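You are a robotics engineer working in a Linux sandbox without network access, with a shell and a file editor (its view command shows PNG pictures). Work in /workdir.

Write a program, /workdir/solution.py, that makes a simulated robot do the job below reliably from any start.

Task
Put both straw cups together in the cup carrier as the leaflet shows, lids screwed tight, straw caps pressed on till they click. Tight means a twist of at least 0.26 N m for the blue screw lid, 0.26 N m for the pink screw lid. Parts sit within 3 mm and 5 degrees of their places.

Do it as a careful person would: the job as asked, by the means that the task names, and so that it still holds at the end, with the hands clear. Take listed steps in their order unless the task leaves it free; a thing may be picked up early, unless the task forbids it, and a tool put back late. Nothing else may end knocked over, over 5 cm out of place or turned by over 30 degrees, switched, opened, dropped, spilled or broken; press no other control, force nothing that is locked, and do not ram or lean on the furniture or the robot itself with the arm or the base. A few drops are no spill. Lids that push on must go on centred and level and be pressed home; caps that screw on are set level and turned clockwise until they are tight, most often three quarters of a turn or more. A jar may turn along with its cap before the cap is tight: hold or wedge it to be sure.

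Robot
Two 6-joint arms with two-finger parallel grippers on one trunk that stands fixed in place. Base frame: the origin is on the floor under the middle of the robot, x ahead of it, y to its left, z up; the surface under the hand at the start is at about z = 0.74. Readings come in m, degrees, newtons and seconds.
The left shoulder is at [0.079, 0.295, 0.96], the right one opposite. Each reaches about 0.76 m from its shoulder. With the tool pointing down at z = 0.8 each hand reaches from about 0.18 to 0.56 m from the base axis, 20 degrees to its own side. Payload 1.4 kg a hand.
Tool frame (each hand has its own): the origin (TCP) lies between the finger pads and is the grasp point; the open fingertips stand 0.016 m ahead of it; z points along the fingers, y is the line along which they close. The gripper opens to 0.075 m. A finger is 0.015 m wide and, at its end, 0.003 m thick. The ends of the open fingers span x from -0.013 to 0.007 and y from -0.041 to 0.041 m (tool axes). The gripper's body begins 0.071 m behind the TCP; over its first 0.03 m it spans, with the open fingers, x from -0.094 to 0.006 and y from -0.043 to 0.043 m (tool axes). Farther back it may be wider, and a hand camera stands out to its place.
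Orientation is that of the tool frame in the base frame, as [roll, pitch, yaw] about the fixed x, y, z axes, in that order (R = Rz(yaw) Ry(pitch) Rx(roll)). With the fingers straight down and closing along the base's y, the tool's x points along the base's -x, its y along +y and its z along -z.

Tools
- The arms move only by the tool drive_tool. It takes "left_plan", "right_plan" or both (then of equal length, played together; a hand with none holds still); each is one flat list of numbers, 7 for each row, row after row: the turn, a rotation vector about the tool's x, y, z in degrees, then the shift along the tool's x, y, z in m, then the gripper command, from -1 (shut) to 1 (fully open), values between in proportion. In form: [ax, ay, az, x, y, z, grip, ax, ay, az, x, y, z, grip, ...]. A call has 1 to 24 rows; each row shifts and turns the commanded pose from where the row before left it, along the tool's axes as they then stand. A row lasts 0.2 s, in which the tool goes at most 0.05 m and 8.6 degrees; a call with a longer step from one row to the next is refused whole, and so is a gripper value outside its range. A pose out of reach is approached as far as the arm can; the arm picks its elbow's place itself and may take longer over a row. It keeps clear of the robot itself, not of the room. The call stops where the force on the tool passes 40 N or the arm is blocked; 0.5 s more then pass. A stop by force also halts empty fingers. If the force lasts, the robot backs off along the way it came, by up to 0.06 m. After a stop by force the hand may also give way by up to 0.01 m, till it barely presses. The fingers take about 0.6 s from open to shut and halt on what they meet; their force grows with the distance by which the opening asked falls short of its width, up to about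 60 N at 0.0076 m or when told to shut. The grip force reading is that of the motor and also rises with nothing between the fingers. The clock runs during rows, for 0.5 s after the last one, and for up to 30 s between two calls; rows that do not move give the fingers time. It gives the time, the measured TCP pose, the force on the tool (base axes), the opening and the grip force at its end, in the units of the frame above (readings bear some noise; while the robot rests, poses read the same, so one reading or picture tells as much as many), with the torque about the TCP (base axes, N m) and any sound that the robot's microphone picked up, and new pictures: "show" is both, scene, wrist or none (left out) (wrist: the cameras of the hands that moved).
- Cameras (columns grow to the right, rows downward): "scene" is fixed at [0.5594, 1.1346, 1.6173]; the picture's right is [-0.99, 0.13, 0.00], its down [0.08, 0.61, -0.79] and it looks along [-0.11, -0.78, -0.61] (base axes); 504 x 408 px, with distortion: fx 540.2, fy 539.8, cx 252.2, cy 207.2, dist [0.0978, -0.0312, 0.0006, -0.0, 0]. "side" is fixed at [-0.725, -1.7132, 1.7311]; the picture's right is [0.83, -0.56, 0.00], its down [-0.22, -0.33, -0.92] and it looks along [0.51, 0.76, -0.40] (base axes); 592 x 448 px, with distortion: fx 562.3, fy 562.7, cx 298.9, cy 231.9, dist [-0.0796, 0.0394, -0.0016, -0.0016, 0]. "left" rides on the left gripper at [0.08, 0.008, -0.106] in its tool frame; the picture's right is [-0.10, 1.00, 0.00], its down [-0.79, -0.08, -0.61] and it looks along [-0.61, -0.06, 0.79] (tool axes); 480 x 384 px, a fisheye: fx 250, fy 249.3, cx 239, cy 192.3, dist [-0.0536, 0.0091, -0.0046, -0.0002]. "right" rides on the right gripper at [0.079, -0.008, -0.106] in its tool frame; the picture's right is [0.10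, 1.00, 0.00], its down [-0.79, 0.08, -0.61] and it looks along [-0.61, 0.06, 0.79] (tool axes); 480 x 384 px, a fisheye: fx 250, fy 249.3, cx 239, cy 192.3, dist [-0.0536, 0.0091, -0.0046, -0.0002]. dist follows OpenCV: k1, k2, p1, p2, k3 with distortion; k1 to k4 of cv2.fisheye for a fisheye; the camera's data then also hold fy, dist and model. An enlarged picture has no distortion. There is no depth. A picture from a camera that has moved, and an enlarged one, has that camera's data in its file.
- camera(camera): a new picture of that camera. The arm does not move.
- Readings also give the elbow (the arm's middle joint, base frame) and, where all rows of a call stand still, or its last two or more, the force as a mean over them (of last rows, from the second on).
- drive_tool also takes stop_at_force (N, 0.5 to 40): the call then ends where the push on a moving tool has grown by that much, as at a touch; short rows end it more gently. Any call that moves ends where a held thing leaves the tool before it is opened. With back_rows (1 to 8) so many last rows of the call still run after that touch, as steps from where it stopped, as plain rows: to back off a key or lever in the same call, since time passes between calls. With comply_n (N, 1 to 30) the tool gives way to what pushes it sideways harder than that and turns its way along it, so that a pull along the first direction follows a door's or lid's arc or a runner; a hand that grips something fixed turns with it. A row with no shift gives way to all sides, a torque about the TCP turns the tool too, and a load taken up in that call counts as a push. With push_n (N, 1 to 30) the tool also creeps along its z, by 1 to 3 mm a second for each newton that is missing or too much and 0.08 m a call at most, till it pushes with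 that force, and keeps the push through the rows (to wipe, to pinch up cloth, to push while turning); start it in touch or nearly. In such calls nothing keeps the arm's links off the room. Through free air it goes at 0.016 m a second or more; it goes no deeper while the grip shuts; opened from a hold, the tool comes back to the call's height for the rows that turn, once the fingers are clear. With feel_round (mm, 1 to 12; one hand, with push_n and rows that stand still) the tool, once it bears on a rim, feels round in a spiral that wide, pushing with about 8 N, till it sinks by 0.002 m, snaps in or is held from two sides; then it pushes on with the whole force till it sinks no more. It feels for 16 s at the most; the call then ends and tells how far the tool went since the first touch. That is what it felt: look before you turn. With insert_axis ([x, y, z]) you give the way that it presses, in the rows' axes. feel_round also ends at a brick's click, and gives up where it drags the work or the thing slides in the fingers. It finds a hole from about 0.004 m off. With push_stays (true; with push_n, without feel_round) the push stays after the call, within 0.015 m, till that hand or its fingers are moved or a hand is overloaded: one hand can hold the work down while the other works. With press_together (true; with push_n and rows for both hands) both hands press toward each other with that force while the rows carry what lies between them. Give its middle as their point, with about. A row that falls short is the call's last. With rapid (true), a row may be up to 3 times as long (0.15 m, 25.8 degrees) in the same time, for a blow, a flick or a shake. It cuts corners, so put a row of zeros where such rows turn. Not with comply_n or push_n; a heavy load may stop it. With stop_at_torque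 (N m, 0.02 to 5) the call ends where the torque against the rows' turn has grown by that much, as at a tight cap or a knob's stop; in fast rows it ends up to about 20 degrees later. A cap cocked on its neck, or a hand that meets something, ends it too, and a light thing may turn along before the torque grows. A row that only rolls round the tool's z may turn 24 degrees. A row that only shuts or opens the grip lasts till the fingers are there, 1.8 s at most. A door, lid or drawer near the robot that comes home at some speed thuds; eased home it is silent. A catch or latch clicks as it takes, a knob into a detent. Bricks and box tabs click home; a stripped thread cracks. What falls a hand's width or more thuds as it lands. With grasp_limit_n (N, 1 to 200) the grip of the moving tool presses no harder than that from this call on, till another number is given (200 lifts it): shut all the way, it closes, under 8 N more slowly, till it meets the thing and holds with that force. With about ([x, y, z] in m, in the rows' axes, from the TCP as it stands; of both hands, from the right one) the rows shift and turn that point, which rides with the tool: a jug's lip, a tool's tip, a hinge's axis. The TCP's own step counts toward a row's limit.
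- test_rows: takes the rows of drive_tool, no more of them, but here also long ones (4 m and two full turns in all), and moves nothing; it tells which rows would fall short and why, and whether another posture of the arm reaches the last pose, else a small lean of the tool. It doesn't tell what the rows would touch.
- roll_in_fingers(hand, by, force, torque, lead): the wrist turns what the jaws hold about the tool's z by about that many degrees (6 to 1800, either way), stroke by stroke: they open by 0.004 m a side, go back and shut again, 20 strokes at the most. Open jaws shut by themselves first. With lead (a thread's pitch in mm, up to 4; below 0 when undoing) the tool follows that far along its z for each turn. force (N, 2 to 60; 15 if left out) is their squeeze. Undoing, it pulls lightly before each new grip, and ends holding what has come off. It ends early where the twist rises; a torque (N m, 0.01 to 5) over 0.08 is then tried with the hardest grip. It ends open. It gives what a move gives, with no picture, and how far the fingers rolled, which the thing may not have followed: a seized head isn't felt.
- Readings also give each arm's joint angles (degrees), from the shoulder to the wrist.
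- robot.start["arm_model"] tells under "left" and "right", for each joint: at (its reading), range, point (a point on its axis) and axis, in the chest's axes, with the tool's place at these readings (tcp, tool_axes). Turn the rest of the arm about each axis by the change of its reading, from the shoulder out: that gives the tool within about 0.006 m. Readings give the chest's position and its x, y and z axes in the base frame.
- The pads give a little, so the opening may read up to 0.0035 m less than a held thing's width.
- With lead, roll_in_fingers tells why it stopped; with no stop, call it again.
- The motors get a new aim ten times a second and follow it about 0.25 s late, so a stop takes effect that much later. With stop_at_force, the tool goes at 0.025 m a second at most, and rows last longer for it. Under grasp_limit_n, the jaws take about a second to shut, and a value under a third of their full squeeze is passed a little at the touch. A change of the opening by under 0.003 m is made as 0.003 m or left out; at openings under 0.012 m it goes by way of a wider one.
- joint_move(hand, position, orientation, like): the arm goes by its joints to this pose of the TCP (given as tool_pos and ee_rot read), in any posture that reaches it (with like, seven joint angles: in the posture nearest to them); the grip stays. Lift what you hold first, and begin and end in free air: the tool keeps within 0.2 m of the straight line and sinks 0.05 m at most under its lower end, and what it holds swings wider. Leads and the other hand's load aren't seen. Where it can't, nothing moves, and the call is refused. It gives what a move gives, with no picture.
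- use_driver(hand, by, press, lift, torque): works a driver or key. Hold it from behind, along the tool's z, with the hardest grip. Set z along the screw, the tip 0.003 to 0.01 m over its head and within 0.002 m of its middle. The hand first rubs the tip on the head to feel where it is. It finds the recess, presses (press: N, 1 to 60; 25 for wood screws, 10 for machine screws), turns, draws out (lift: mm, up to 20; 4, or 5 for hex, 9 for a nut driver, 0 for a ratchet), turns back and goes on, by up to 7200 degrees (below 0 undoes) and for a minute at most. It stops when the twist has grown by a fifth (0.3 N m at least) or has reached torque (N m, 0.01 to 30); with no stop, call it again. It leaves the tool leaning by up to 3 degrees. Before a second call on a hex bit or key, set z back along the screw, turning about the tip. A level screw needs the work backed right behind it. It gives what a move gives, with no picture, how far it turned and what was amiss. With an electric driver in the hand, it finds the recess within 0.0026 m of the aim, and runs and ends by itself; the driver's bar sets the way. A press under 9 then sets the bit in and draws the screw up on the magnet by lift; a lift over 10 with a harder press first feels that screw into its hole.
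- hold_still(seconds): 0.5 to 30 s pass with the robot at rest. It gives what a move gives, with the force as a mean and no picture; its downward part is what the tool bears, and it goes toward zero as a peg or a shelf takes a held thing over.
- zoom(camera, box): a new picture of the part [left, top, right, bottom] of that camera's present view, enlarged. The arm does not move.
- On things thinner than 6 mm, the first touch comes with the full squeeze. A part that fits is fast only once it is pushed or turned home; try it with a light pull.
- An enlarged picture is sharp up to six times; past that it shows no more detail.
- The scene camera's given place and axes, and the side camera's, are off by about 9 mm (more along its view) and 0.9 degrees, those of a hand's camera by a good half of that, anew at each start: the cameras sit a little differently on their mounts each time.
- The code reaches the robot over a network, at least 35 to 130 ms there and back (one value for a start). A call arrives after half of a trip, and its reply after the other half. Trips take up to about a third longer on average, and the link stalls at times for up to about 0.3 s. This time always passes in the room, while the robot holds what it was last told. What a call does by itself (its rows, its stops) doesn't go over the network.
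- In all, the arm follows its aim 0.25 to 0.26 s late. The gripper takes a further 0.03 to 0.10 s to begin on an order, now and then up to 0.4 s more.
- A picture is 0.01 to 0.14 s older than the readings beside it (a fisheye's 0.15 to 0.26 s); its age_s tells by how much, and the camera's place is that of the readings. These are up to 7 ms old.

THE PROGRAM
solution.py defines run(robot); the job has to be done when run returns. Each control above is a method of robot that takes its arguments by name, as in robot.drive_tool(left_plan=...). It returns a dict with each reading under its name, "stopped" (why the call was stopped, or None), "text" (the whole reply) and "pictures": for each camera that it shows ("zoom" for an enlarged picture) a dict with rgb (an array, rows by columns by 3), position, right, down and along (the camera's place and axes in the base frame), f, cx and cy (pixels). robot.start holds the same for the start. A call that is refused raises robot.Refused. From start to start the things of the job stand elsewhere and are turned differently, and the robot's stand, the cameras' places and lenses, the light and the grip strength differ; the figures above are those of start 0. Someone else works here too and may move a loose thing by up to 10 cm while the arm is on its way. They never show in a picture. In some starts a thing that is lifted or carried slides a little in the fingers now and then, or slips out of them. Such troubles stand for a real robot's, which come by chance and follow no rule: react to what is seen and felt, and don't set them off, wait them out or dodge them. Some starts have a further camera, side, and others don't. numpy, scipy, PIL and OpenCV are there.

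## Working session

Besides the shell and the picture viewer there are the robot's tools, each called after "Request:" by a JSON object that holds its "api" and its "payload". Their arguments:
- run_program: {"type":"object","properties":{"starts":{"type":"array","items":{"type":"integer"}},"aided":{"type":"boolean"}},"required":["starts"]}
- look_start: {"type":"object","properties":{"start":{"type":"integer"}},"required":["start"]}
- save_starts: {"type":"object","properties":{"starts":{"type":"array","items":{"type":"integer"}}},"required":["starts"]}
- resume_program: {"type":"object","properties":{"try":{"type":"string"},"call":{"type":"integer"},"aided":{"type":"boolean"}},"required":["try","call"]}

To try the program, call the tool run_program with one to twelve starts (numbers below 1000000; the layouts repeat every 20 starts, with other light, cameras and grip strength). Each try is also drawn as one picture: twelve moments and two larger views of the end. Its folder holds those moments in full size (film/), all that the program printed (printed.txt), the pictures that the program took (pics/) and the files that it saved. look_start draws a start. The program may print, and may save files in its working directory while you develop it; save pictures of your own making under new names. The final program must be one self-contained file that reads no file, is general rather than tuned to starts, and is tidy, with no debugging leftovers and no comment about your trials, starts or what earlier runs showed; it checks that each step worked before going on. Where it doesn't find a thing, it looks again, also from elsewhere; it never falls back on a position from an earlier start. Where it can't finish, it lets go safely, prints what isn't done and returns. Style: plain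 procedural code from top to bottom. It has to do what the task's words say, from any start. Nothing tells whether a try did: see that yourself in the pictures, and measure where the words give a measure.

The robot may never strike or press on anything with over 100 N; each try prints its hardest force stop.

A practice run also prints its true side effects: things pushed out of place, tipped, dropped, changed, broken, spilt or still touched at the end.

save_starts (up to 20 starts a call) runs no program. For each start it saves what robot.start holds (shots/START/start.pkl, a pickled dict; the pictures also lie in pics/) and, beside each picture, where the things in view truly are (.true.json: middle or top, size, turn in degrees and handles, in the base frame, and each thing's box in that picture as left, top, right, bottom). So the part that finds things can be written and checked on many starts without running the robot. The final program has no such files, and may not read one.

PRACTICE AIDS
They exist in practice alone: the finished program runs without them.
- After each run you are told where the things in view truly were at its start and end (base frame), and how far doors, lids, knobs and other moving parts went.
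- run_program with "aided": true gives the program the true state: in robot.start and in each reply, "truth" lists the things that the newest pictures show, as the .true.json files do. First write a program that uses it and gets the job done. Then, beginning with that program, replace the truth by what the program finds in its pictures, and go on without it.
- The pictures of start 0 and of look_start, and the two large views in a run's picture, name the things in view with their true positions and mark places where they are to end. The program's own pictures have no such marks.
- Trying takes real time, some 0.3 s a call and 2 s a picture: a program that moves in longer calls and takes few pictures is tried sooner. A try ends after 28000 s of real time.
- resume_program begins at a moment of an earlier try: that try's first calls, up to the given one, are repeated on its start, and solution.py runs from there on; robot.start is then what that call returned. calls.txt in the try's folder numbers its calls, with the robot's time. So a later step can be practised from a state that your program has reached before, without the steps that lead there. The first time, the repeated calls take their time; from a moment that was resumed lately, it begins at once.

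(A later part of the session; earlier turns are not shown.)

```bash
cd /workdir; cat src/a_base.py src/f_plan.py
```

```text
"""Put two straw cups together in their carrier.

The hand cameras find the parts by fitting their known outlines. The same fit tells where
each hand truly is, so the arms' errors are learnt on the way. Lengths are in metres (shape
tables in millimetres), angles in degrees unless a rotation vector holds them.
"""
from collections import namedtuple
from contextlib import suppress
from itertools import combinations, product

import cv2
import numpy as np
from scipy.linalg import block_diag
from scipy.spatial.distance import cdist
from scipy.spatial.transform import Rotation

TABLE = 0.74
UP = np.array([0.0, 0.0, 1.0])
HANDS = ("left", "right")
COLOURS = ("blue", "pink")

things = {}
arms = {}
errors = {}
heard = []


class Trouble(Exception):
    """A step did not work out."""


# ---------------------------------------------------------------- geometry

def rot(vector):
    return cv2.Rodrigues(np.asarray(vector, float))[0]


def rotvec(R):
    return Rotation.from_matrix(R).as_rotvec()


def about(axis, degrees):
    return rot(np.radians(degrees) * np.eye(3)["xyz".index(axis)])


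def unit(v):
    return v / (np.linalg.norm(v, axis=-1, keepdims=True) + 1e-12)


def skew(v):
    return np.array([[0, -v[2], v[1]], [v[2], 0, -v[0]], [-v[1], v[0], 0]])


def angle(a, b):
    return np.degrees(np.arccos(np.clip(unit(a) @ unit(b), -1, 1)))


def swing(a, b):
    """The shortest turn that takes direction a to direction b."""
    return rot(unit(np.cross(a, b)) * np.radians(angle(a, b)))


def compose(a, b):
    return a[0] + a[1] @ b[0], a[1] @ b[1]


def inverse(a):
    return -a[1].T @ a[0], a[1].T


def shifted(pose, by):
    return pose[0] + by, pose[1]


def point_on(pose, height):
    return pose[0] + height * pose[1][:, 2]


def twisted(pose, twist):
    return pose[0] + twist[3:], rot(twist[:3]) @ pose[1]


def twist_between(a, b):
    return np.r_[rotvec(b[1] @ a[1].T), b[0] - a[0]]


# ---------------------------------------------------------------- the arms' kinematics

SIDE = {"left": 1, "right": -1}
FINGERS_DOWN = np.diag([-1.0, 1.0, -1.0])
WRIST_TO_TCP = np.array([-0.044, 0.0, -0.1663])
STRAIGHT_ELBOW = 13.76
JOINT_LOW = np.array([-140.0, -88, 18, -88, -88, -118])
JOINT_HIGH = np.array([140.0, 118, 175, 88, 88, 118])


def arm_base(hand):
    return np.array([0.06, 0.3 * SIDE[hand], 0.96])


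def chain(hand, q):
    """A point on each joint's axis, the axes, and the tool's pose."""
    base = arm_base(hand)
    R1 = about("z", q[0])
    shoulder = base + 0.02 * R1[:, 0]
    elbow = shoulder + 0.264 * (R1 @ about("y", q[1]))[:, 2]
    forearm_end = elbow + R1 @ about("y", q[1] + q[2] - 90) @ [0.245, 0, 0.06]
    R4 = R1 @ about("y", q[1] + q[2] + q[3] - 180)
    wrist = forearm_end - 0.074 * R4[:, 2]
    R6 = R4 @ about("x", q[4]) @ about("z", q[5])
    points = np.array([base, shoulder, elbow, forearm_end, wrist, wrist])
    axes = np.array([UP, R1[:, 1], R1[:, 1], R1[:, 1], R4[:, 0], R6[:, 2]])
    return points, axes, (wrist + R6 @ WRIST_TO_TCP, R6 @ FINGERS_DOWN)


def tool_at(hand, q):
    return chain(hand, q)[2]


def jacobian(hand, q):
    points, axes, (tcp, _) = chain(hand, q)
    return np.vstack([axes.T, np.cross(axes, tcp - points).T])


def joints_for(hand, pose):
    """The joint angles for a tool pose; out of reach, the arm points there with a straight elbow."""
    G = pose[1] @ FINGERS_DOWN
    w = pose[0] - G @ WRIST_TO_TCP - arm_base(hand)
    turn = np.degrees(np.arctan2(w[1], w[0]))
    M = about("z", -turn) @ G
    pitch = np.arctan2(M[0, 2], M[2, 2])
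    lean, roll = -np.arcsin(np.clip(M[1, 2], -1, 1)), np.arctan2(M[1, 0], M[1, 1])
    out, up = np.hypot(w[0], w[1]) - 0.02 + 0.074 * np.sin(pitch), w[2] + 0.074 * np.cos(pitch)
    span, upper, fore = np.hypot(out, up), 0.264, np.hypot(0.245, 0.06)
    bend = np.arccos(np.clip((span ** 2 - upper ** 2 - fore ** 2) / (2 * upper * fore), -1, 1))
    lift = np.arctan2(out, up) - np.arctan2(fore * np.sin(bend), upper + fore * np.cos(bend))
    lift, bend, pitch, lean, roll = np.degrees([lift, bend, pitch, lean, roll])
    elbow = bend + STRAIGHT_ELBOW
    return np.array([turn, lift, elbow, pitch - lift - elbow + 180, lean, roll])


def joint_room(q):
    """Degrees to the nearest joint limit; a nearly straight elbow counts as one."""
    return min((q - JOINT_LOW).min(), (JOINT_HIGH - q).min(), (q[2] - 30) / 2)


# ---------------------------------------------------------------- where the hands truly are
# The true pose differs from the read one by a twist. That twist is a Gaussian process over
# the postures: offsets and slow drifts of the joints, their play, and errors of the mounts.

JOINT_OFFSET = np.radians([1.0, 1.0, 1.2, 2.0, 2.0, 3.0])
JOINT_DRIFT = np.radians([0.3, 0.4, 0.4, 0.5, 0.5, 0.5])
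JOINT_PLAY = np.radians([0.15, 0.12, 0.12, 0.2, 0.2, 0.25])
MOUNT_ERROR = np.r_[np.radians([0.7, 0.7, 0.7]), 0.003, 0.003, 0.003]
TOOL_ERROR = np.r_[np.radians([0.7, 0.7, 0.7]), 0.001, 0.001, 0.001]
LOOSE_ERROR = np.r_[np.radians([0.3, 0.3, 0.3]), 0.001, 0.001, 0.001]
MAP_ERROR = np.r_[0, 0, np.radians(3), 0.02, 0.02, 0.005]


def posture(hand, q):
    """What the error process needs to know about a posture."""
    tcp, R = tool_at(hand, q)

    def lever(point):
        return np.block([[np.eye(3), np.zeros((3, 3))], [-skew(tcp - point), np.eye(3)]])

    J = jacobian(hand, q)
    fixed = np.hstack([J * JOINT_OFFSET, lever(arm_base(hand)) * MOUNT_ERROR,
                       np.kron(np.eye(2), R) * TOOL_ERROR])
    return dict(hand=hand, q=q, J=J, fixed=fixed, map=lever([0.45, 0, TABLE]) * MAP_ERROR,
                travel=arms[hand]["travel"] + abs(q - arms[hand]["q"]))


def covariance(rows, columns):
    def stack(postures, key):
        return np.array([p[key] for p in postures])

    def outer(key, weight=None):
        a, b = stack(rows, key), stack(columns, key)
        if weight is None:
            return np.einsum("aik,bjk->aibj", a, b)
        return np.einsum("aik,abk,bjk->aibj", a, weight, b)

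    apart = stack(rows, "q")[:, None] - stack(columns, "q")
    near = np.exp(-0.5 * ((apart / 45) ** 2).sum(2))
    moved = abs(stack(rows, "travel")[:, None] - stack(columns, "travel"))
    joints = near[..., None] * JOINT_DRIFT ** 2 + np.exp(-moved / 6) * JOINT_PLAY ** 2
    own = outer("fixed") + outer("J", joints) + np.einsum("ab,ij->aibj", near, np.diag(LOOSE_ERROR ** 2))
    same = stack(rows, "hand")[:, None] == stack(columns, "hand")
    return (own * same[:, None, :, None] + outer("map")).reshape(6 * len(rows), -1)


def learn(fixes):
    """Take in fixes: postures with the information on their twist, and that times the twist (evidence)."""
    own = [[fix for fix in errors.get("fixes", []) + fixes if fix["hand"] == hand] for hand in HANDS]
    fixes = [fix for series in own for fix in series[:6] + series[6:][-34:]]
    known = block_diag(*[fix["information"] for fix in fixes])
    gain = np.linalg.inv(np.eye(len(known)) + known @ covariance(fixes, fixes))
    errors.update(fixes=fixes, weights=gain @ np.concatenate([fix["evidence"] for fix in fixes]), certainty=gain @ known)


def errors_at(postures):
    """The expected twists from the read poses to the true ones, and their covariance."""
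    prior = covariance(postures, postures)
    if not errors:
        return np.zeros((len(postures), 6)), prior
    link = covariance(postures, errors["fixes"])
    return (link @ errors["weights"]).reshape(-1, 6), prior - link @ errors["certainty"] @ link.T


def true_pose(hand, q=None):
    q = arms[hand]["q"] if q is None else q
    return twisted(tool_at(hand, q), errors_at([posture(hand, q)])[0][0])


def true_joints(hand, pose):
    """The joint readings at which the tool truly has this pose."""
    q = joints_for(hand, pose)
    for _ in range(2):
        q = joints_for(hand, twisted(pose, -errors_at([posture(hand, q)])[0][0]))
    return q


# ---------------------------------------------------------------- choosing grips
# A part is pinched across its axis at some height, a little ahead of the TCP. Tilt is the angle
# between the fingers and that axis, spin the turn about it. A lying cap that can't be reached so
# is pinched askew, and laid down elsewhere.

Grip = namedtuple("Grip", "hand height tilt skew", defaults=[0])

PINCH = 0.009
PINCH_HEIGHT = {"bumper": 0.025, "cup": 0.066, "basket": 0.075, "lid": 0.012, "straw": 0.1262, "cap": 0.015}
WIDTH = {"bumper": 0.059, "cup": 0.052, "basket": 0.047, "lid": 0.058, "straw": 0.008, "cap": 0.018}
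# How high a part's foot sits over that of the part it goes on, and how far above that it meets the opening.
SEAT = {"bumper": 0.005, "cup": 0.004, "basket": 0.0244, "lid": 0.082, "straw": -0.054, "cap": 0.1145}
ENTRY = {"bumper": 0.0116, "cup": 0.028, "basket": 0.0696, "lid": 0.0215, "straw": 0.084, "cap": 0.0155}
HOVER = 0.04
# A cup is held at these heights from its lid's foot, by a hand that comes down from higher up.
HOLD_HEIGHTS = (-0.039, -0.031, -0.023, -0.017)
HOLD_TILTS = (-75, -67, -60, -52, -45, -38)
HOLD_HOVER = 0.075
SHORT_STROKE = 20
TILTS = range(-180, 180, 5)
SKEW_COST = {0: 0, 90: 3, 30: 8, 60: 8, 120: 8, 150: 8}


def seat_of(name):
    """The pose in which a part is to be set on its base."""
    kind, (p, R) = things[name]["kind"], things[BASE[name]]["pose"]
    if kind == "cap":
        return point_on((p, R), SEAT[kind]), R
    if kind == "bumper":
        across = POCKET[0] * (-1 if things[name]["colour"] == "blue" else 1)
        p = p + R @ [across / 1000, POCKET[1] / 1000, 0]
    return p + SEAT[kind] * UP, np.eye(3)


def home_pose(name):
    """The pose of a part that is home: a lid may be high on its thread, and a straw keeps its lean."""
    p, R = seat_of(name)
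    if things[name]["kind"] == "straw":
        R = things[name]["pose"][1]
        p = p + STRAW_PIVOT * (UP - R[:, 2])
    return p + thread_left(name) * UP, R


def mouth_of(name):
    """The pose in which a part meets its opening; for a cap that is on, that in which it rests on an upright straw."""
    if things[name]["on"]:
        return shifted(seat_of(BASE[name]), (SEAT["cap"] + PROUD["cap"]) * UP)
    seat = seat_of(name)
    return point_on(seat, ENTRY[things[name]["kind"]]), seat[1]


def way_out(kind, base):
    """How far a part must be lifted to be clear of what it rests on."""
    return ENTRY[kind] + 0.015 if base not in (None, "stand") else 0.05 if base else 0.03


def axis_frame(R):
    """A round part's orientation with a spin that depends on its axis alone."""
    if R[2, 2] > 0.7:
        return swing(UP, R[:, 2])
    if R[2, 2] < -0.7:
        return swing(-UP, R[:, 2]) @ about("y", 180)
    return about("z", np.degrees(np.arctan2(R[1, 2], R[0, 2]))) @ about("y", angle(R[:, 2], UP))


def grasp_pose(pose, grip, spin):
    """The tool pose for a grip on a part, with the fingertips kept off the table."""
    R = about("z", grip.skew) @ axis_frame(pose[1]) @ about("z", spin) @ about("y", -grip.tilt) @ FINGERS_DOWN
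    p = point_on(pose, grip.height) - PINCH * R[:, 2]
    return p + max(0, TABLE + 0.001 - p[2] - 0.0155 * R[2, 2] + 0.006 * abs(R[2, 0])) * UP, R


def opening(kind, skew=0):
    return min(WIDE_OPEN, WIDTH[kind] + (0.027 if skew else 0.018))


def joint_strain(hand, poses):
    """The joints for some tool poses, and what speaks against them; infinite where they can't be had."""
    joints, room = [], 90
    for pose in poses:
        joints.append(joints_for(hand, pose))
        room = min(room, joint_room(joints[-1]))
        if room < 3:
            return np.inf, joints
    return max(0, 14 - room) ** 2 / 25 + (joints[0][4] / 45) ** 2 + (joints[0][5] / 100) ** 2, joints


def crowding(hand, joints, gap, world, touching):
    free = 1000 * min(clearance(hand, q, gap, world, touching) for q in joints)
    return max(0, 24 - free) ** 2 / 40 if free > 3 else np.inf


def grips_at(name, pose, base, grips):
    """For each of the grips that can hold a part at a pose on a base, and over it: the least cost and its spin."""
    kind, touching, best = things[name]["kind"], [name] + stack_under(base), {}
    others = [thing for other, thing in known().items() if other not in touching]
    worlds = {hand: obstacles(hand, [name]) for hand in HANDS}
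    lifts = np.array([0, 1, 0.5]) * max(HOVER, way_out(kind, base))
    watched = point_on(pose, ENTRY[kind] if base else PINCH_HEIGHT[kind])
    for grip in grips:
        hand, options = grip.hand, []
        for spin in range(-180, 180, 15 if abs(pose[1][2, 2]) > 0.7 else 180):
            tool = grasp_pose(pose, grip, spin)
            if tool[1][2, 2] < 0.4:
                options.append((*joint_strain(hand, [shifted(tool, lift * UP) for lift in lifts]), spin, tool))
        for cost, joints, spin, tool in sorted(options, key=lambda option: option[0]):
            if cost >= best.get(grip, [np.inf])[0]:
                break
            if joints[0][2] < 60:
                cost += max(0, 44 - true_joints(hand, tool)[2]) ** 2 / 12
            eye = compose(shifted(tool, lifts[1] * UP), arms[hand]["mount"])[0]
            cost += crowding(hand, joints, opening(kind, grip.skew), worlds[hand], touching)
            cost += 6 * hidden(watched[None], eye, others)[0] + ((angle(tool[1][:, 2], -UP) - 10) / 35) ** 2
            if cost < best.get(grip, [np.inf])[0]:
                best[grip] = cost, spin
    return best


def best_transfer(here, there):
    """The cost of the cheapest grip that serves at two places, and that grip; infinite if there is none."""
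    return min([(here[grip][0] + there[grip][0] + SKEW_COST[grip.skew], grip) for grip in here if grip in there],
               default=(np.inf, None))


def free_spots(name):
    """Roomy places on the table within easy reach, the best first."""
    world = obstacles("left", [name])
    spots = np.array([(x, y) for x in np.arange(0.27, 0.6, 0.025) for y in np.arange(-0.45, 0.46, 0.025)])
    room = np.array([distances(np.array([[*spot, TABLE + 0.01, 0], [*spot, TABLE + 0.09, 0]]), world).min() for spot in spots])
    near = np.linalg.norm(spots - things[name]["pose"][0][:2], axis=1)
    merit = np.minimum(room, 0.11) - 0.15 * np.hypot(spots[:, 0] - 0.38, 0.5 * spots[:, 1]) - 0.05 * near
    chosen = []
    for i in np.argsort(-merit):
        if room[i] > 0.03 + max(WIDTH[things[name]["kind"]], PROFILE[things[name]["kind"]][-1][1] / 1000) / 2:
            if all(np.linalg.norm(spots[i] - other) > 0.09 for other in chosen):
                chosen.append(spots[i])
    return chosen[:8]


def plan_move(name):
    """The grip and spin with which to pick a part, and where to lay it down first if that grip can't take it home."""
    part = things[name]
    kind, pose = part["kind"], part["pose"]
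    height = PINCH_HEIGHT[kind]
    if pose[1][2, 2] < -0.7:
        height = min(height, PROFILE[kind][-1][1] / 1000 - 0.018)
    grips = [Grip(hand, height, tilt) for hand in HANDS for tilt in TILTS]
    here, home = grips_at(name, pose, part["on"], grips), grips_at(name, seat_of(name), BASE[name], grips)
    (cost, grip), relay = best_transfer(here, home), None
    if cost > 12:
        if kind == "cap" and abs(pose[1][2, 2]) < 0.7:
            here.update(grips_at(name, pose, part["on"], [g._replace(skew=skew) for g in grips for skew in SKEW_COST if skew]))
        grips = sorted(here, key=lambda g: here[g][0] + SKEW_COST[g.skew])[:25] + list(home)
        rests = [] if upright(part) else [(heading, 90) for heading in range(0, 360, 30)]
        rests += [(0, 0)] * (kind not in SLENDER)
        for spot in free_spots(name):
            for rest in rests:
                place = resting(kind, spot, *rest)
                there = grips_at(name, place, None, set(grips))
                first, candidate = best_transfer(here, there)
                total = first + 6 + min(40, best_transfer(there, home)[0])
                if total < cost:
                    cost, grip, relay = total, candidate, place
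            if relay and cost < 14 + here[grip][0] + SKEW_COST[grip.skew]:
                break
    if cost == np.inf:
        raise Trouble("no hand can move it")
    trace("plan", name, round(cost, 1), grip, here[grip][1], relay and relay[0])
    return grip, here[grip][1], relay


def stations(name, grips, hover):
    """Where a hand can come down on a lid or its cup: for each grip and spin, the room, the strain and the arm's spheres."""
    hand, found = grips[0].hand, {}
    world, touching = obstacles(hand), [f"{things[name]['colour']} {kind}" for kind in ("bumper", "cup", "basket", "lid")]
    for grip, spin in product(grips, range(0, 360, 10)):
        tool = grasp_pose(things[name]["pose"], grip, spin)
        cost, joints = joint_strain(hand, [shifted(tool, lift * UP) for lift in (0, hover / 2, hover)])
        if cost < np.inf and joint_room(joints[0]) > 4:
            room = min(clearance(hand, q, WIDE_OPEN, world, touching) for q in joints)
            if room > 0.002:
                shapes = [arm_spheres(hand, q, WIDE_OPEN) for q in joints[::2]]
                found[grip, spin] = room, cost, np.array([np.vstack([body[4:], fingers[::3]]) for body, fingers in shapes])
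    return found


def plan_stroke(name):
    """The grip for a long stroke that turns a lid, and its first and last spin."""
    options = []
    for grip in (Grip(hand, PINCH_HEIGHT["lid"], tilt) for hand in HANDS for tilt in range(0, 50, 10)):
        free, length = stations(name, [grip], HOVER), 0
        for spin in range(720, 0, -10):
            room, cost, _ = free.get((grip, spin % 360), (0, 0, None))
            length = length + 10 if room > 0.01 and cost < 5 else 0
            options.append((min(length, 200) - abs(grip.tilt - 10) + length / 100, grip, spin + length - 10, spin))
    _, grip, first, last = max(options)
    if first - last < 30:
        raise Trouble("no hand can turn it")
    return grip, first, last


def plan_tightening(name):
    """The grips and spins for one hand to hold a cup from the side and for the other to give its lid a short stroke."""
    options = []
    for holder in HANDS:
        holds = stations(name, [Grip(holder, *way) for way in product(HOLD_HEIGHTS, HOLD_TILTS)], HOLD_HOVER)
        turns = stations(name, [Grip(other_hand(holder), PINCH_HEIGHT["lid"], tilt) for tilt in range(-45, 70, 10)], HOVER)
        spheres = np.reshape([turn[2] for turn in turns.values()], (-1, 4))
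        for hold, (room, cost, own) in holds.items() if turns else ():
            gaps = spacing(spheres, own[0]).reshape(len(turns), -1).min(1)
            rooms = {turn: min(room, gap, turns[turn][0], 0.02) for turn, gap in zip(turns, gaps) if gap > 0.002}
            for grip, spin in rooms:
                least = min(rooms.get((grip, (spin - back) % 360), 0) for back in range(0, SHORT_STROKE + 1, 10))
                strain = cost + turns[grip, spin][1] + abs(grip.tilt - 15) / 15
                options += [(least - strain / 3000, least, *hold, grip, spin)] if least else []
    trace("tightening", max(options, default=None))
    if not options:
        raise Trouble("there is no room for both hands")
    return max(options)[2:]
```

```bash
cd /workdir; cat src/c_motion.py src/h_job.py
```

```text
# ---------------------------------------------------------------- room for the arms

# The robot's own plate, and what lies beyond the work table: lowest and highest corners.
KEEP_OUT = np.array([[(-0.2, -0.5, 0.8), (0.175, 0.5, 0.895)], [(0.79, -1, 0.7), (1.2, 1, 0.9)],
                     [(0, 0.67, 0.7), (1.2, 1, 0.85)], [(0, -1, 0.7), (1.2, -0.67, 0.85)]])
BODY = np.array([(x, y, -86, 18) for x in (-77, -44, -11) for y in (-36, -12, 12, 36)]
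                + [(-44, 0, z, 33) for z in (-115, -145)]
                + [(15, 0, -114, 14), (45, 0, -114, 12), (87, 0, -116, 23)]) / 1000
FINGER = np.array([(x, thick / 2, z, thick / 2)
                   for z, thick in ((14, 3), (7, 4), (0, 5), (-8, 7), (-16, 9), (-26, 15), (-38, 22), (-54, 28))
                   for x in np.linspace(7 - thick / 2, 0.87 * z - 18 + thick / 2, 4)]) / 1000


def placed(spheres, pose):
    return np.c_[spheres[:, :3] @ pose[1].T + pose[0], spheres[:, 3]]


def arm_spheres(hand, q, gap):
    """Spheres (x, y, z, radius) that fill the arm, and those that fill its fingers."""
    points, axes, tool = chain(hand, q)
    links = np.vstack([np.linspace(points[2], points[3], 6), points[4], points[4] + 0.05 * axes[4]])
    finger = FINGER + [0, gap / 2, 0, 0]
    return (np.vstack([np.c_[links, np.full(len(links), 0.036)], placed(BODY, tool)]),
            placed(np.vstack([finger, finger * [1, -1, 1, 1]]), tool))


def load_spheres(hand):
    """Points all over what a hand holds, in its tool frame."""
    spheres, part = [], things.get(held_by(hand))
    if part is None:
        return np.zeros((0, 4))
    for radius, low, high in solids(part["kind"]):
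        for z in np.linspace(low, high, 2 + int((high - low) / 0.015)):
            turns = np.linspace(0, 2 * np.pi, 12 if radius > 0.01 else 3, endpoint=False)
            spheres += [(radius * np.cos(turn), radius * np.sin(turn), z, 0) for turn in turns]
    return placed(np.array(spheres), part["in_hand"])


def boxes_of(named, boxes=()):
    """Things as rounded boxes: names, middles, axes, half sizes and radii."""
    boxes = list(boxes)
    for name, thing in named.items():
        p, R = thing["pose"]
        for solid in solids(thing["kind"]):
            radius, low, high = (solid[0], solid[1] * UP, solid[2] * UP) if len(solid) == 3 else (0, *solid)
            boxes.append((name, p + R @ (low + high) / 2, R, (high - low) / 2, radius))
    return dict(zip(("names", "middle", "axes", "half", "radius"), map(np.array, zip(*boxes))))


def obstacles(hand, leave_out=(), parked=True):
    """All that a hand may hit: the surroundings, the things and the other arm, parked or as it is."""
    fixed = [("", (low + high) / 2, np.eye(3), (high - low) / 2, 0) for low, high in KEEP_OUT]
    world = boxes_of({name: thing for name, thing in things.items() if name not in leave_out and not thing["held"]}, fixed)
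    other = other_hand(hand)
    world["arm"] = arm_spheres(other, PARKED[other] if parked else joints_for(other, true_pose(other)), WIDE_OPEN)
    return world


def distances(spheres, world):
    """The distance of the spheres from each of the boxes."""
    beyond = np.maximum(abs((spheres[:, :3] - world["middle"][:, None]) @ world["axes"]) - world["half"][:, None], 0)
    across = np.maximum(np.hypot(beyond[..., 0], beyond[..., 1]) - world["radius"][:, None], 0)
    return (np.hypot(across, beyond[..., 2]) - spheres[:, 3]).min(1)


def spacing(spheres, others):
    """The distance of each of the spheres from the nearest of some others."""
    return (cdist(spheres[:, :3], others[:, :3]) - others[:, 3]).min(1) - spheres[:, 3]


def clearance(hand, q, gap, world, touching=None, load=None):
    """How far the arm and its load keep from everything; the fingers may be at the things in touching."""
    body, fingers = arm_spheres(hand, q, gap)
    if load is not None:
        fingers = np.vstack([fingers, placed(load, tool_at(hand, q))])
    gaps = [distances(body, world).min(), (body[:, 2] - body[:, 3]).min() - TABLE]
    if touching is None:
        gaps += [distances(fingers, world).min(), (fingers[:, 2] - fingers[:, 3]).min() - TABLE]
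    else:
        gaps.append(distances(fingers, world)[~np.isin(world["names"], touching)].min())
    own, other = np.vstack([body, fingers[::3]]), np.vstack([world["arm"][0], world["arm"][1][::3]])
    return min(*gaps, spacing(own, other).min())


def raised(hand, q, lift, back=0):
    """The joints for the tool so much higher and drawn back, tipped outward as far as the reach needs."""
    p, R = tool_at(hand, q)
    for tip in range(0, 60, 6):
        higher = joints_for(hand, (p + lift * UP - back * R[:, 2], rot(-np.radians(tip) * about("z", q[0])[:, 1]) @ R))
        if joint_room(higher) > min(3, joint_room(q) - 0.1):
            return higher
    return q


def dense(corners, degrees=2.5):
    path = [corners[0]]
    for a, b in zip(corners, corners[1:]):
        path += list(np.linspace(a, b, 2 + int(abs(b - a).max() / degrees))[1:])


def route(hand, goal):
    """A path of joint angles to a pose, over whatever stands between."""
    start, end, gap = joints_for(hand, true_pose(hand)), joints_for(hand, goal), arms[hand]["gap"]
    world, load = obstacles(hand, parked=False), load_spheres(hand)
    ends = [(tool_at(hand, q)[0], clearance(hand, q, gap, world, load=load) - 0.003) for q in (start, end)]
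    detours = [(lift, 0) for lift in (0, 0.04, 0.08, 0.13, 0.19)] + [(0, 0.09), (0.05, 0.09)]
    best, best_margin = None, -0.015
    for first, second in sorted(product(detours, detours), key=np.sum):
        path, margin = dense([start, raised(hand, start, *first), raised(hand, end, *second), end]), 1
        for q in path:
            wanted = min(0.03, *(room + 0.25 * np.linalg.norm((tool_at(hand, q)[0] - p)[:2]) for p, room in ends))
            margin = min(margin, clearance(hand, q, gap, world, load=load) - wanted)
            if margin <= best_margin:
                break
        else:
            best, best_margin = path, margin
            if margin >= 0:
                break
    if best is None:
        raise Trouble(f"no free way for the {hand} hand")
    return best


# ---------------------------------------------------------------- moving
# Each joint is a spring with friction. Its command is set ahead of the wanted angle by the lag
# that friction causes, and by the deflection that gives a wanted force.

STIFFNESS = np.radians([80, 80, 80, 10, 10, 10])
FRICTION = np.array([0.3, 0.89, 0.51, 0.45, 0.44, 0.43])
FRICTION_ONSET = np.array([0.15, 0.05, 0.07, 0.11, 0.11, 0.08])
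SAG = np.array([0, -0.24, 0, -0.07, 0, 0])
WIDE_OPEN = 0.075
PARKED = {hand: np.array([40.0 * SIDE[hand], -5, 100, 70, 0, 0]) for hand in HANDS}


def other_hand(hand):
    return HANDS[1 - HANDS.index(hand)]


def held_by(hand):
    return next((name for name, thing in things.items() if thing["held"] == hand), None)


def joints_read(reply, hand):
    turn = Rotation.from_euler("xyz", reply[hand + "_ee_rot"], degrees=True)
    return joints_for(hand, (np.array(reply[hand + "_tool_pos"]), turn.as_matrix()))


def note(reply):
    heard.append(reply.get("heard") or "")
    for hand, arm in arms.items():
        q = joints_read(reply, hand)
        arm.update(q=q, travel=arm["travel"] + abs(q - arm["q"]), gap=reply[hand + "_finger_gap"],
                   force=np.array(reply[hand + "_ft_force"]), torque=np.array(reply[hand + "_torque"]))


def send(robot, aims, still=1, **options):
    """Command each hand through its list of joint angles."""
    plans, count = {}, max(map(len, aims.values())) + still
    for hand, path in aims.items():
        arm, rows = arms[hand], []
        for aim in path:
            step = twist_between(tool_at(hand, arm["aim"]), tool_at(hand, aim))
            pose = tool_at(hand, arm["aim"])
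            parts = 1 + int(max(np.degrees(np.linalg.norm(step[:3])) / 8.5, np.linalg.norm(step[3:]) / 0.049))
            for _ in range(parts):
                rows.append([*np.degrees(step[:3] @ pose[1]) / parts, *step[3:] @ pose[1] / parts, arm["grip"]])
                pose = twisted(pose, step / parts)
            arm["aim"] = aim
        plans[hand], count = rows, max(count, len(rows) + still)
    for hand, rows in plans.items():
        rows += [[0] * 6 + [arms[hand]["grip"]]] * (count - len(rows))
    for i in range(0, count, 24):
        reply = robot.drive_tool(**{hand + "_plan": np.ravel(rows[i:i + 24]).tolist() for hand, rows in plans.items()},
                                 **options)
        note(reply)
        if reply["stopped"]:
            for hand in aims:
                arms[hand].update(aim=arms[hand]["q"] + SAG, lag=np.zeros(6))
            raise Trouble(reply["stopped"])


def paced(hand, path, speed):
    """Points on a path of joint angles, one for each row, with a gentle start and end."""
    poses = [tool_at(hand, q) for q in path]
    steps = np.array([twist_between(a, b) for a, b in zip(poses, poses[1:])])
    rows = np.maximum(np.degrees(np.linalg.norm(steps[:, :3], axis=1)) / 7.5, np.linalg.norm(steps[:, 3:], axis=1) / speed / 0.2)
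    along = np.r_[0, np.cumsum(rows + 1e-9)]
    count = int(along[-1] + 2.3) if along[-1] > 0.5 else 1
    pace = np.cumsum(np.minimum(1, 0.4 * np.minimum(np.arange(1, count + 1), np.arange(count, 0, -1))))
    return np.array([np.interp(pace / pace[-1] * along[-1], along, column) for column in np.transpose(path)]).T


def deflection(hand, q, force, twist=0):
    """How far the command must lie ahead for the fingers to push down with a force and to twist clockwise."""
    push = -force * UP
    return jacobian(hand, q).T @ np.r_[np.cross(PINCH * tool_at(hand, q)[1][:, 2], push) - twist * UP, push] / STIFFNESS


def follow(robot, paths, speed=0.22, still=1, force=0):
    """Move along paths of joint angles, which are meant as those of an arm without errors."""
    aims = {}
    for hand, path in paths.items():
        arm, aims[hand] = arms[hand], []
        before = arm["q"]
        for point in paced(hand, path, speed):
            q = true_joints(hand, tool_at(hand, point))
            arm["lag"] = arm["lag"] + (np.sign(q - before) * FRICTION - arm["lag"]) * (1 - np.exp(-abs(q - before) / FRICTION_ONSET))
            aims[hand].append(np.clip(q + arm["lag"] + SAG + deflection(hand, q, force), JOINT_LOW, JOINT_HIGH))
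            before = q
    send(robot, aims, still)


def settle_lag(hand, start):
    """After a free move, bring the believed command into line with where the arm has got to."""
    arm = arms[hand]
    trust = np.exp(-abs(arm["q"] - start) / 1.5)
    seen = np.clip(arm["aim"] - arm["q"] - SAG, -1.2 * FRICTION, 1.2 * FRICTION)
    arm["lag"] = trust * seen + (1 - trust) * arm["lag"]
    arm["aim"] = arm["q"] + arm["lag"] + SAG


def line(hand, goal):
    start = true_pose(hand)
    twist = twist_between(start, goal)
    count = 2 + int(np.linalg.norm(twist[3:]) / 0.01 + np.linalg.norm(twist[:3]) / 0.05)
    path = [joints_for(hand, twisted(start, share * twist)) for share in np.linspace(0, 1, count)]
    if min(map(joint_room, path[1:])) < -1:
        raise Trouble(f"out of the {hand} hand's reach")
    return path


def move_freely(robot, paths, speed=0.22, still=1):
    starts = {hand: arms[hand]["q"] for hand in paths}
    follow(robot, paths, speed, still)
    for hand, start in starts.items():
        settle_lag(hand, start)


def move(robot, hand, goal, speed=0.1, still=1):
    """Move straight to a pose through free air."""
    move_freely(robot, {hand: line(hand, goal)}, speed, still)


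def rise(robot, hand, lift):
    """Take the tool up, tipping it if the reach needs that."""
    q = joints_for(hand, true_pose(hand))
    path = [raised(hand, q, share * lift) for share in np.linspace(0, 1, 2 + int(lift / 0.01))]
    move_freely(robot, {hand: path}, 0.08)


def turn_joints(robot, hand, turns):
    """Turn some joints by a little, and leave the others stuck where they are."""
    arm = arms[hand]
    lag = np.where(turns == 0, arm["lag"], np.sign(turns) * FRICTION)
    rows = 1 + int(abs(turns).max() / 0.6)
    send(robot, {hand: np.linspace(arm["aim"], arm["aim"] + turns + 0.8 * (lag - arm["lag"]), rows + 1)[1:]})
    arm["lag"] = lag


def travel(robot, hand, goal):
    """Go to a pose over the things on the table; a hand that is watching makes room first."""
    arms[hand]["watching"] = False
    if arms[other_hand(hand)]["watching"]:
        park(robot, other_hand(hand))
    move_freely(robot, {hand: route(hand, goal)}, still=2)


def park(robot, hand):
    parked = tool_at(hand, PARKED[hand])
    if np.linalg.norm(true_pose(hand)[0] - parked[0]) > 0.04:
        travel(robot, hand, parked)


def set_gap(robot, hand, gap, rows=3):
    arms[hand]["grip"] = float(np.clip(2 * gap / WIDE_OPEN - 1, -1, 1))
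    send(robot, {hand: []}, rows)


def shut(robot, hand, force):
    arms[hand]["grip"] = -1.0
    send(robot, {hand: []}, 5, grasp_limit_n=force)


def press(robot, hand, force, pose=None, rows=4, still=2):
    """Change the push on something that holds the tool at a pose."""
    arm = arms[hand]
    q = arm["q"] if pose is None else true_joints(hand, pose)
    arm["lag"] = np.zeros(6)
    send(robot, {hand: np.linspace(arm["aim"], q + SAG + deflection(hand, q, force), rows + 1)[1:]}, still)


def unload(robot, hand, pose=None):
    press(robot, hand, 0, pose, 3, 1)
    arms[hand]["lag"] = np.clip(arms[hand]["aim"] - arms[hand]["q"] - SAG, -FRICTION, FRICTION)


# ---------------------------------------------------------------- the job

def recover(robot, name):
    """After a trouble, free the fingers unless they carry the part, and take the hands up."""
    part = things[name]
    if part["held"] and not part["on"]:
        lift_out(robot, name)
        check_hold(robot, name)
        return
    if part["held"]:
        let_go(robot, name, opening(part["kind"]))
    heights = {hand: true_pose(hand)[0][2] - TABLE for hand in HANDS}
    low = sorted((hand for hand in HANDS if heights[hand] < 0.21), key=heights.get)
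    for hand in low[::-1]:
        set_gap(robot, hand, max(arms[hand]["gap"], opening(part["kind"])))
        rise(robot, hand, max(0.04, 0.13 - heights[hand]))
        if hand != low[0]:
            park(robot, hand)


def advance(robot, name, stuck):
    """Do the next thing that a part needs. Returns whether it needs nothing more."""
    part = things[name]
    for other in (stack_under(BASE[name]) + stack_under(name))[::-1]:
        if things[other]["lost"] or other == name and not part["held"] and not upright(part):
            find(robot, other)
    if part["held"]:
        (put_aside if stuck else insert)(robot, name)
        return False
    for other, thing in things.items():
        if thing["lost"] and not thing.get("sought") and other != "leaflet":
            thing["sought"] = True
            find(robot, other)
    part["home"] = settled(name)
    if not part["home"]:
        grip, spin, relay = plan_move(name)
        pick(robot, name, grip, spin)
        heard.clear()
        if relay:
            set_down(robot, name, [relay])
        else:
            insert(robot, name)
    elif part["kind"] == "lid" and part["turned"] < FREE_TURNING:
        screw(robot, name)
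    elif part["kind"] == "lid" and not part.get("tight"):
        tighten(robot, name)
    elif part["kind"] == "cap" and (not snapped() or angle(part["pose"][1][:, 2], UP) > 1 + part["pressed"]):
        click(robot, name)
    else:
        return True
    return False


def assemble(robot, name):
    """Get a part home and fastened, starting afresh after each trouble. Returns whether that worked."""
    troubles = 0
    for _ in range(14):
        try:
            if troubles:
                recover(robot, name)
            done, troubles = advance(robot, name, troubles >= 3), 0
            trace("STATE", name, done)
            if done:
                return True
        except (Trouble, robot.Refused, np.linalg.LinAlgError) as trouble:
            print(f"{name}: {trouble}")
            troubles += 1
    with suppress(Trouble, robot.Refused):
        recover(robot, name)
        if things[name]["held"]:
            put_aside(robot, name)
    with suppress(Trouble, robot.Refused):
        if things[name]["held"]:
            things[name]["lost"] = True
            let_go(robot, name, WIDE_OPEN)
    return False


def run(robot):
    for hand in HANDS:
        q = joints_read(robot.start, hand)
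        arms[hand] = dict(q=q, aim=q + SAG, lag=np.zeros(6), travel=np.zeros(6), gap=WIDE_OPEN, grip=1.0,
                          mount=nominal_mount(hand), watching=False)
    undone = [f"{colour} {kind}" for kind in PROFILE for colour in COLOURS]
    try:
        survey(robot)
        trace("STATE", "surveyed")
        for name in list(undone):
            if (BASE[name] == "carrier" or things[BASE[name]].get("home")) and assemble(robot, name):
                undone.remove(name)
        for hand in HANDS:
            park(robot, hand)
    except (Trouble, robot.Refused) as trouble:
        print(trouble)
    print("Not done: " + ", ".join(undone) if undone else "Both cups are together.")
```

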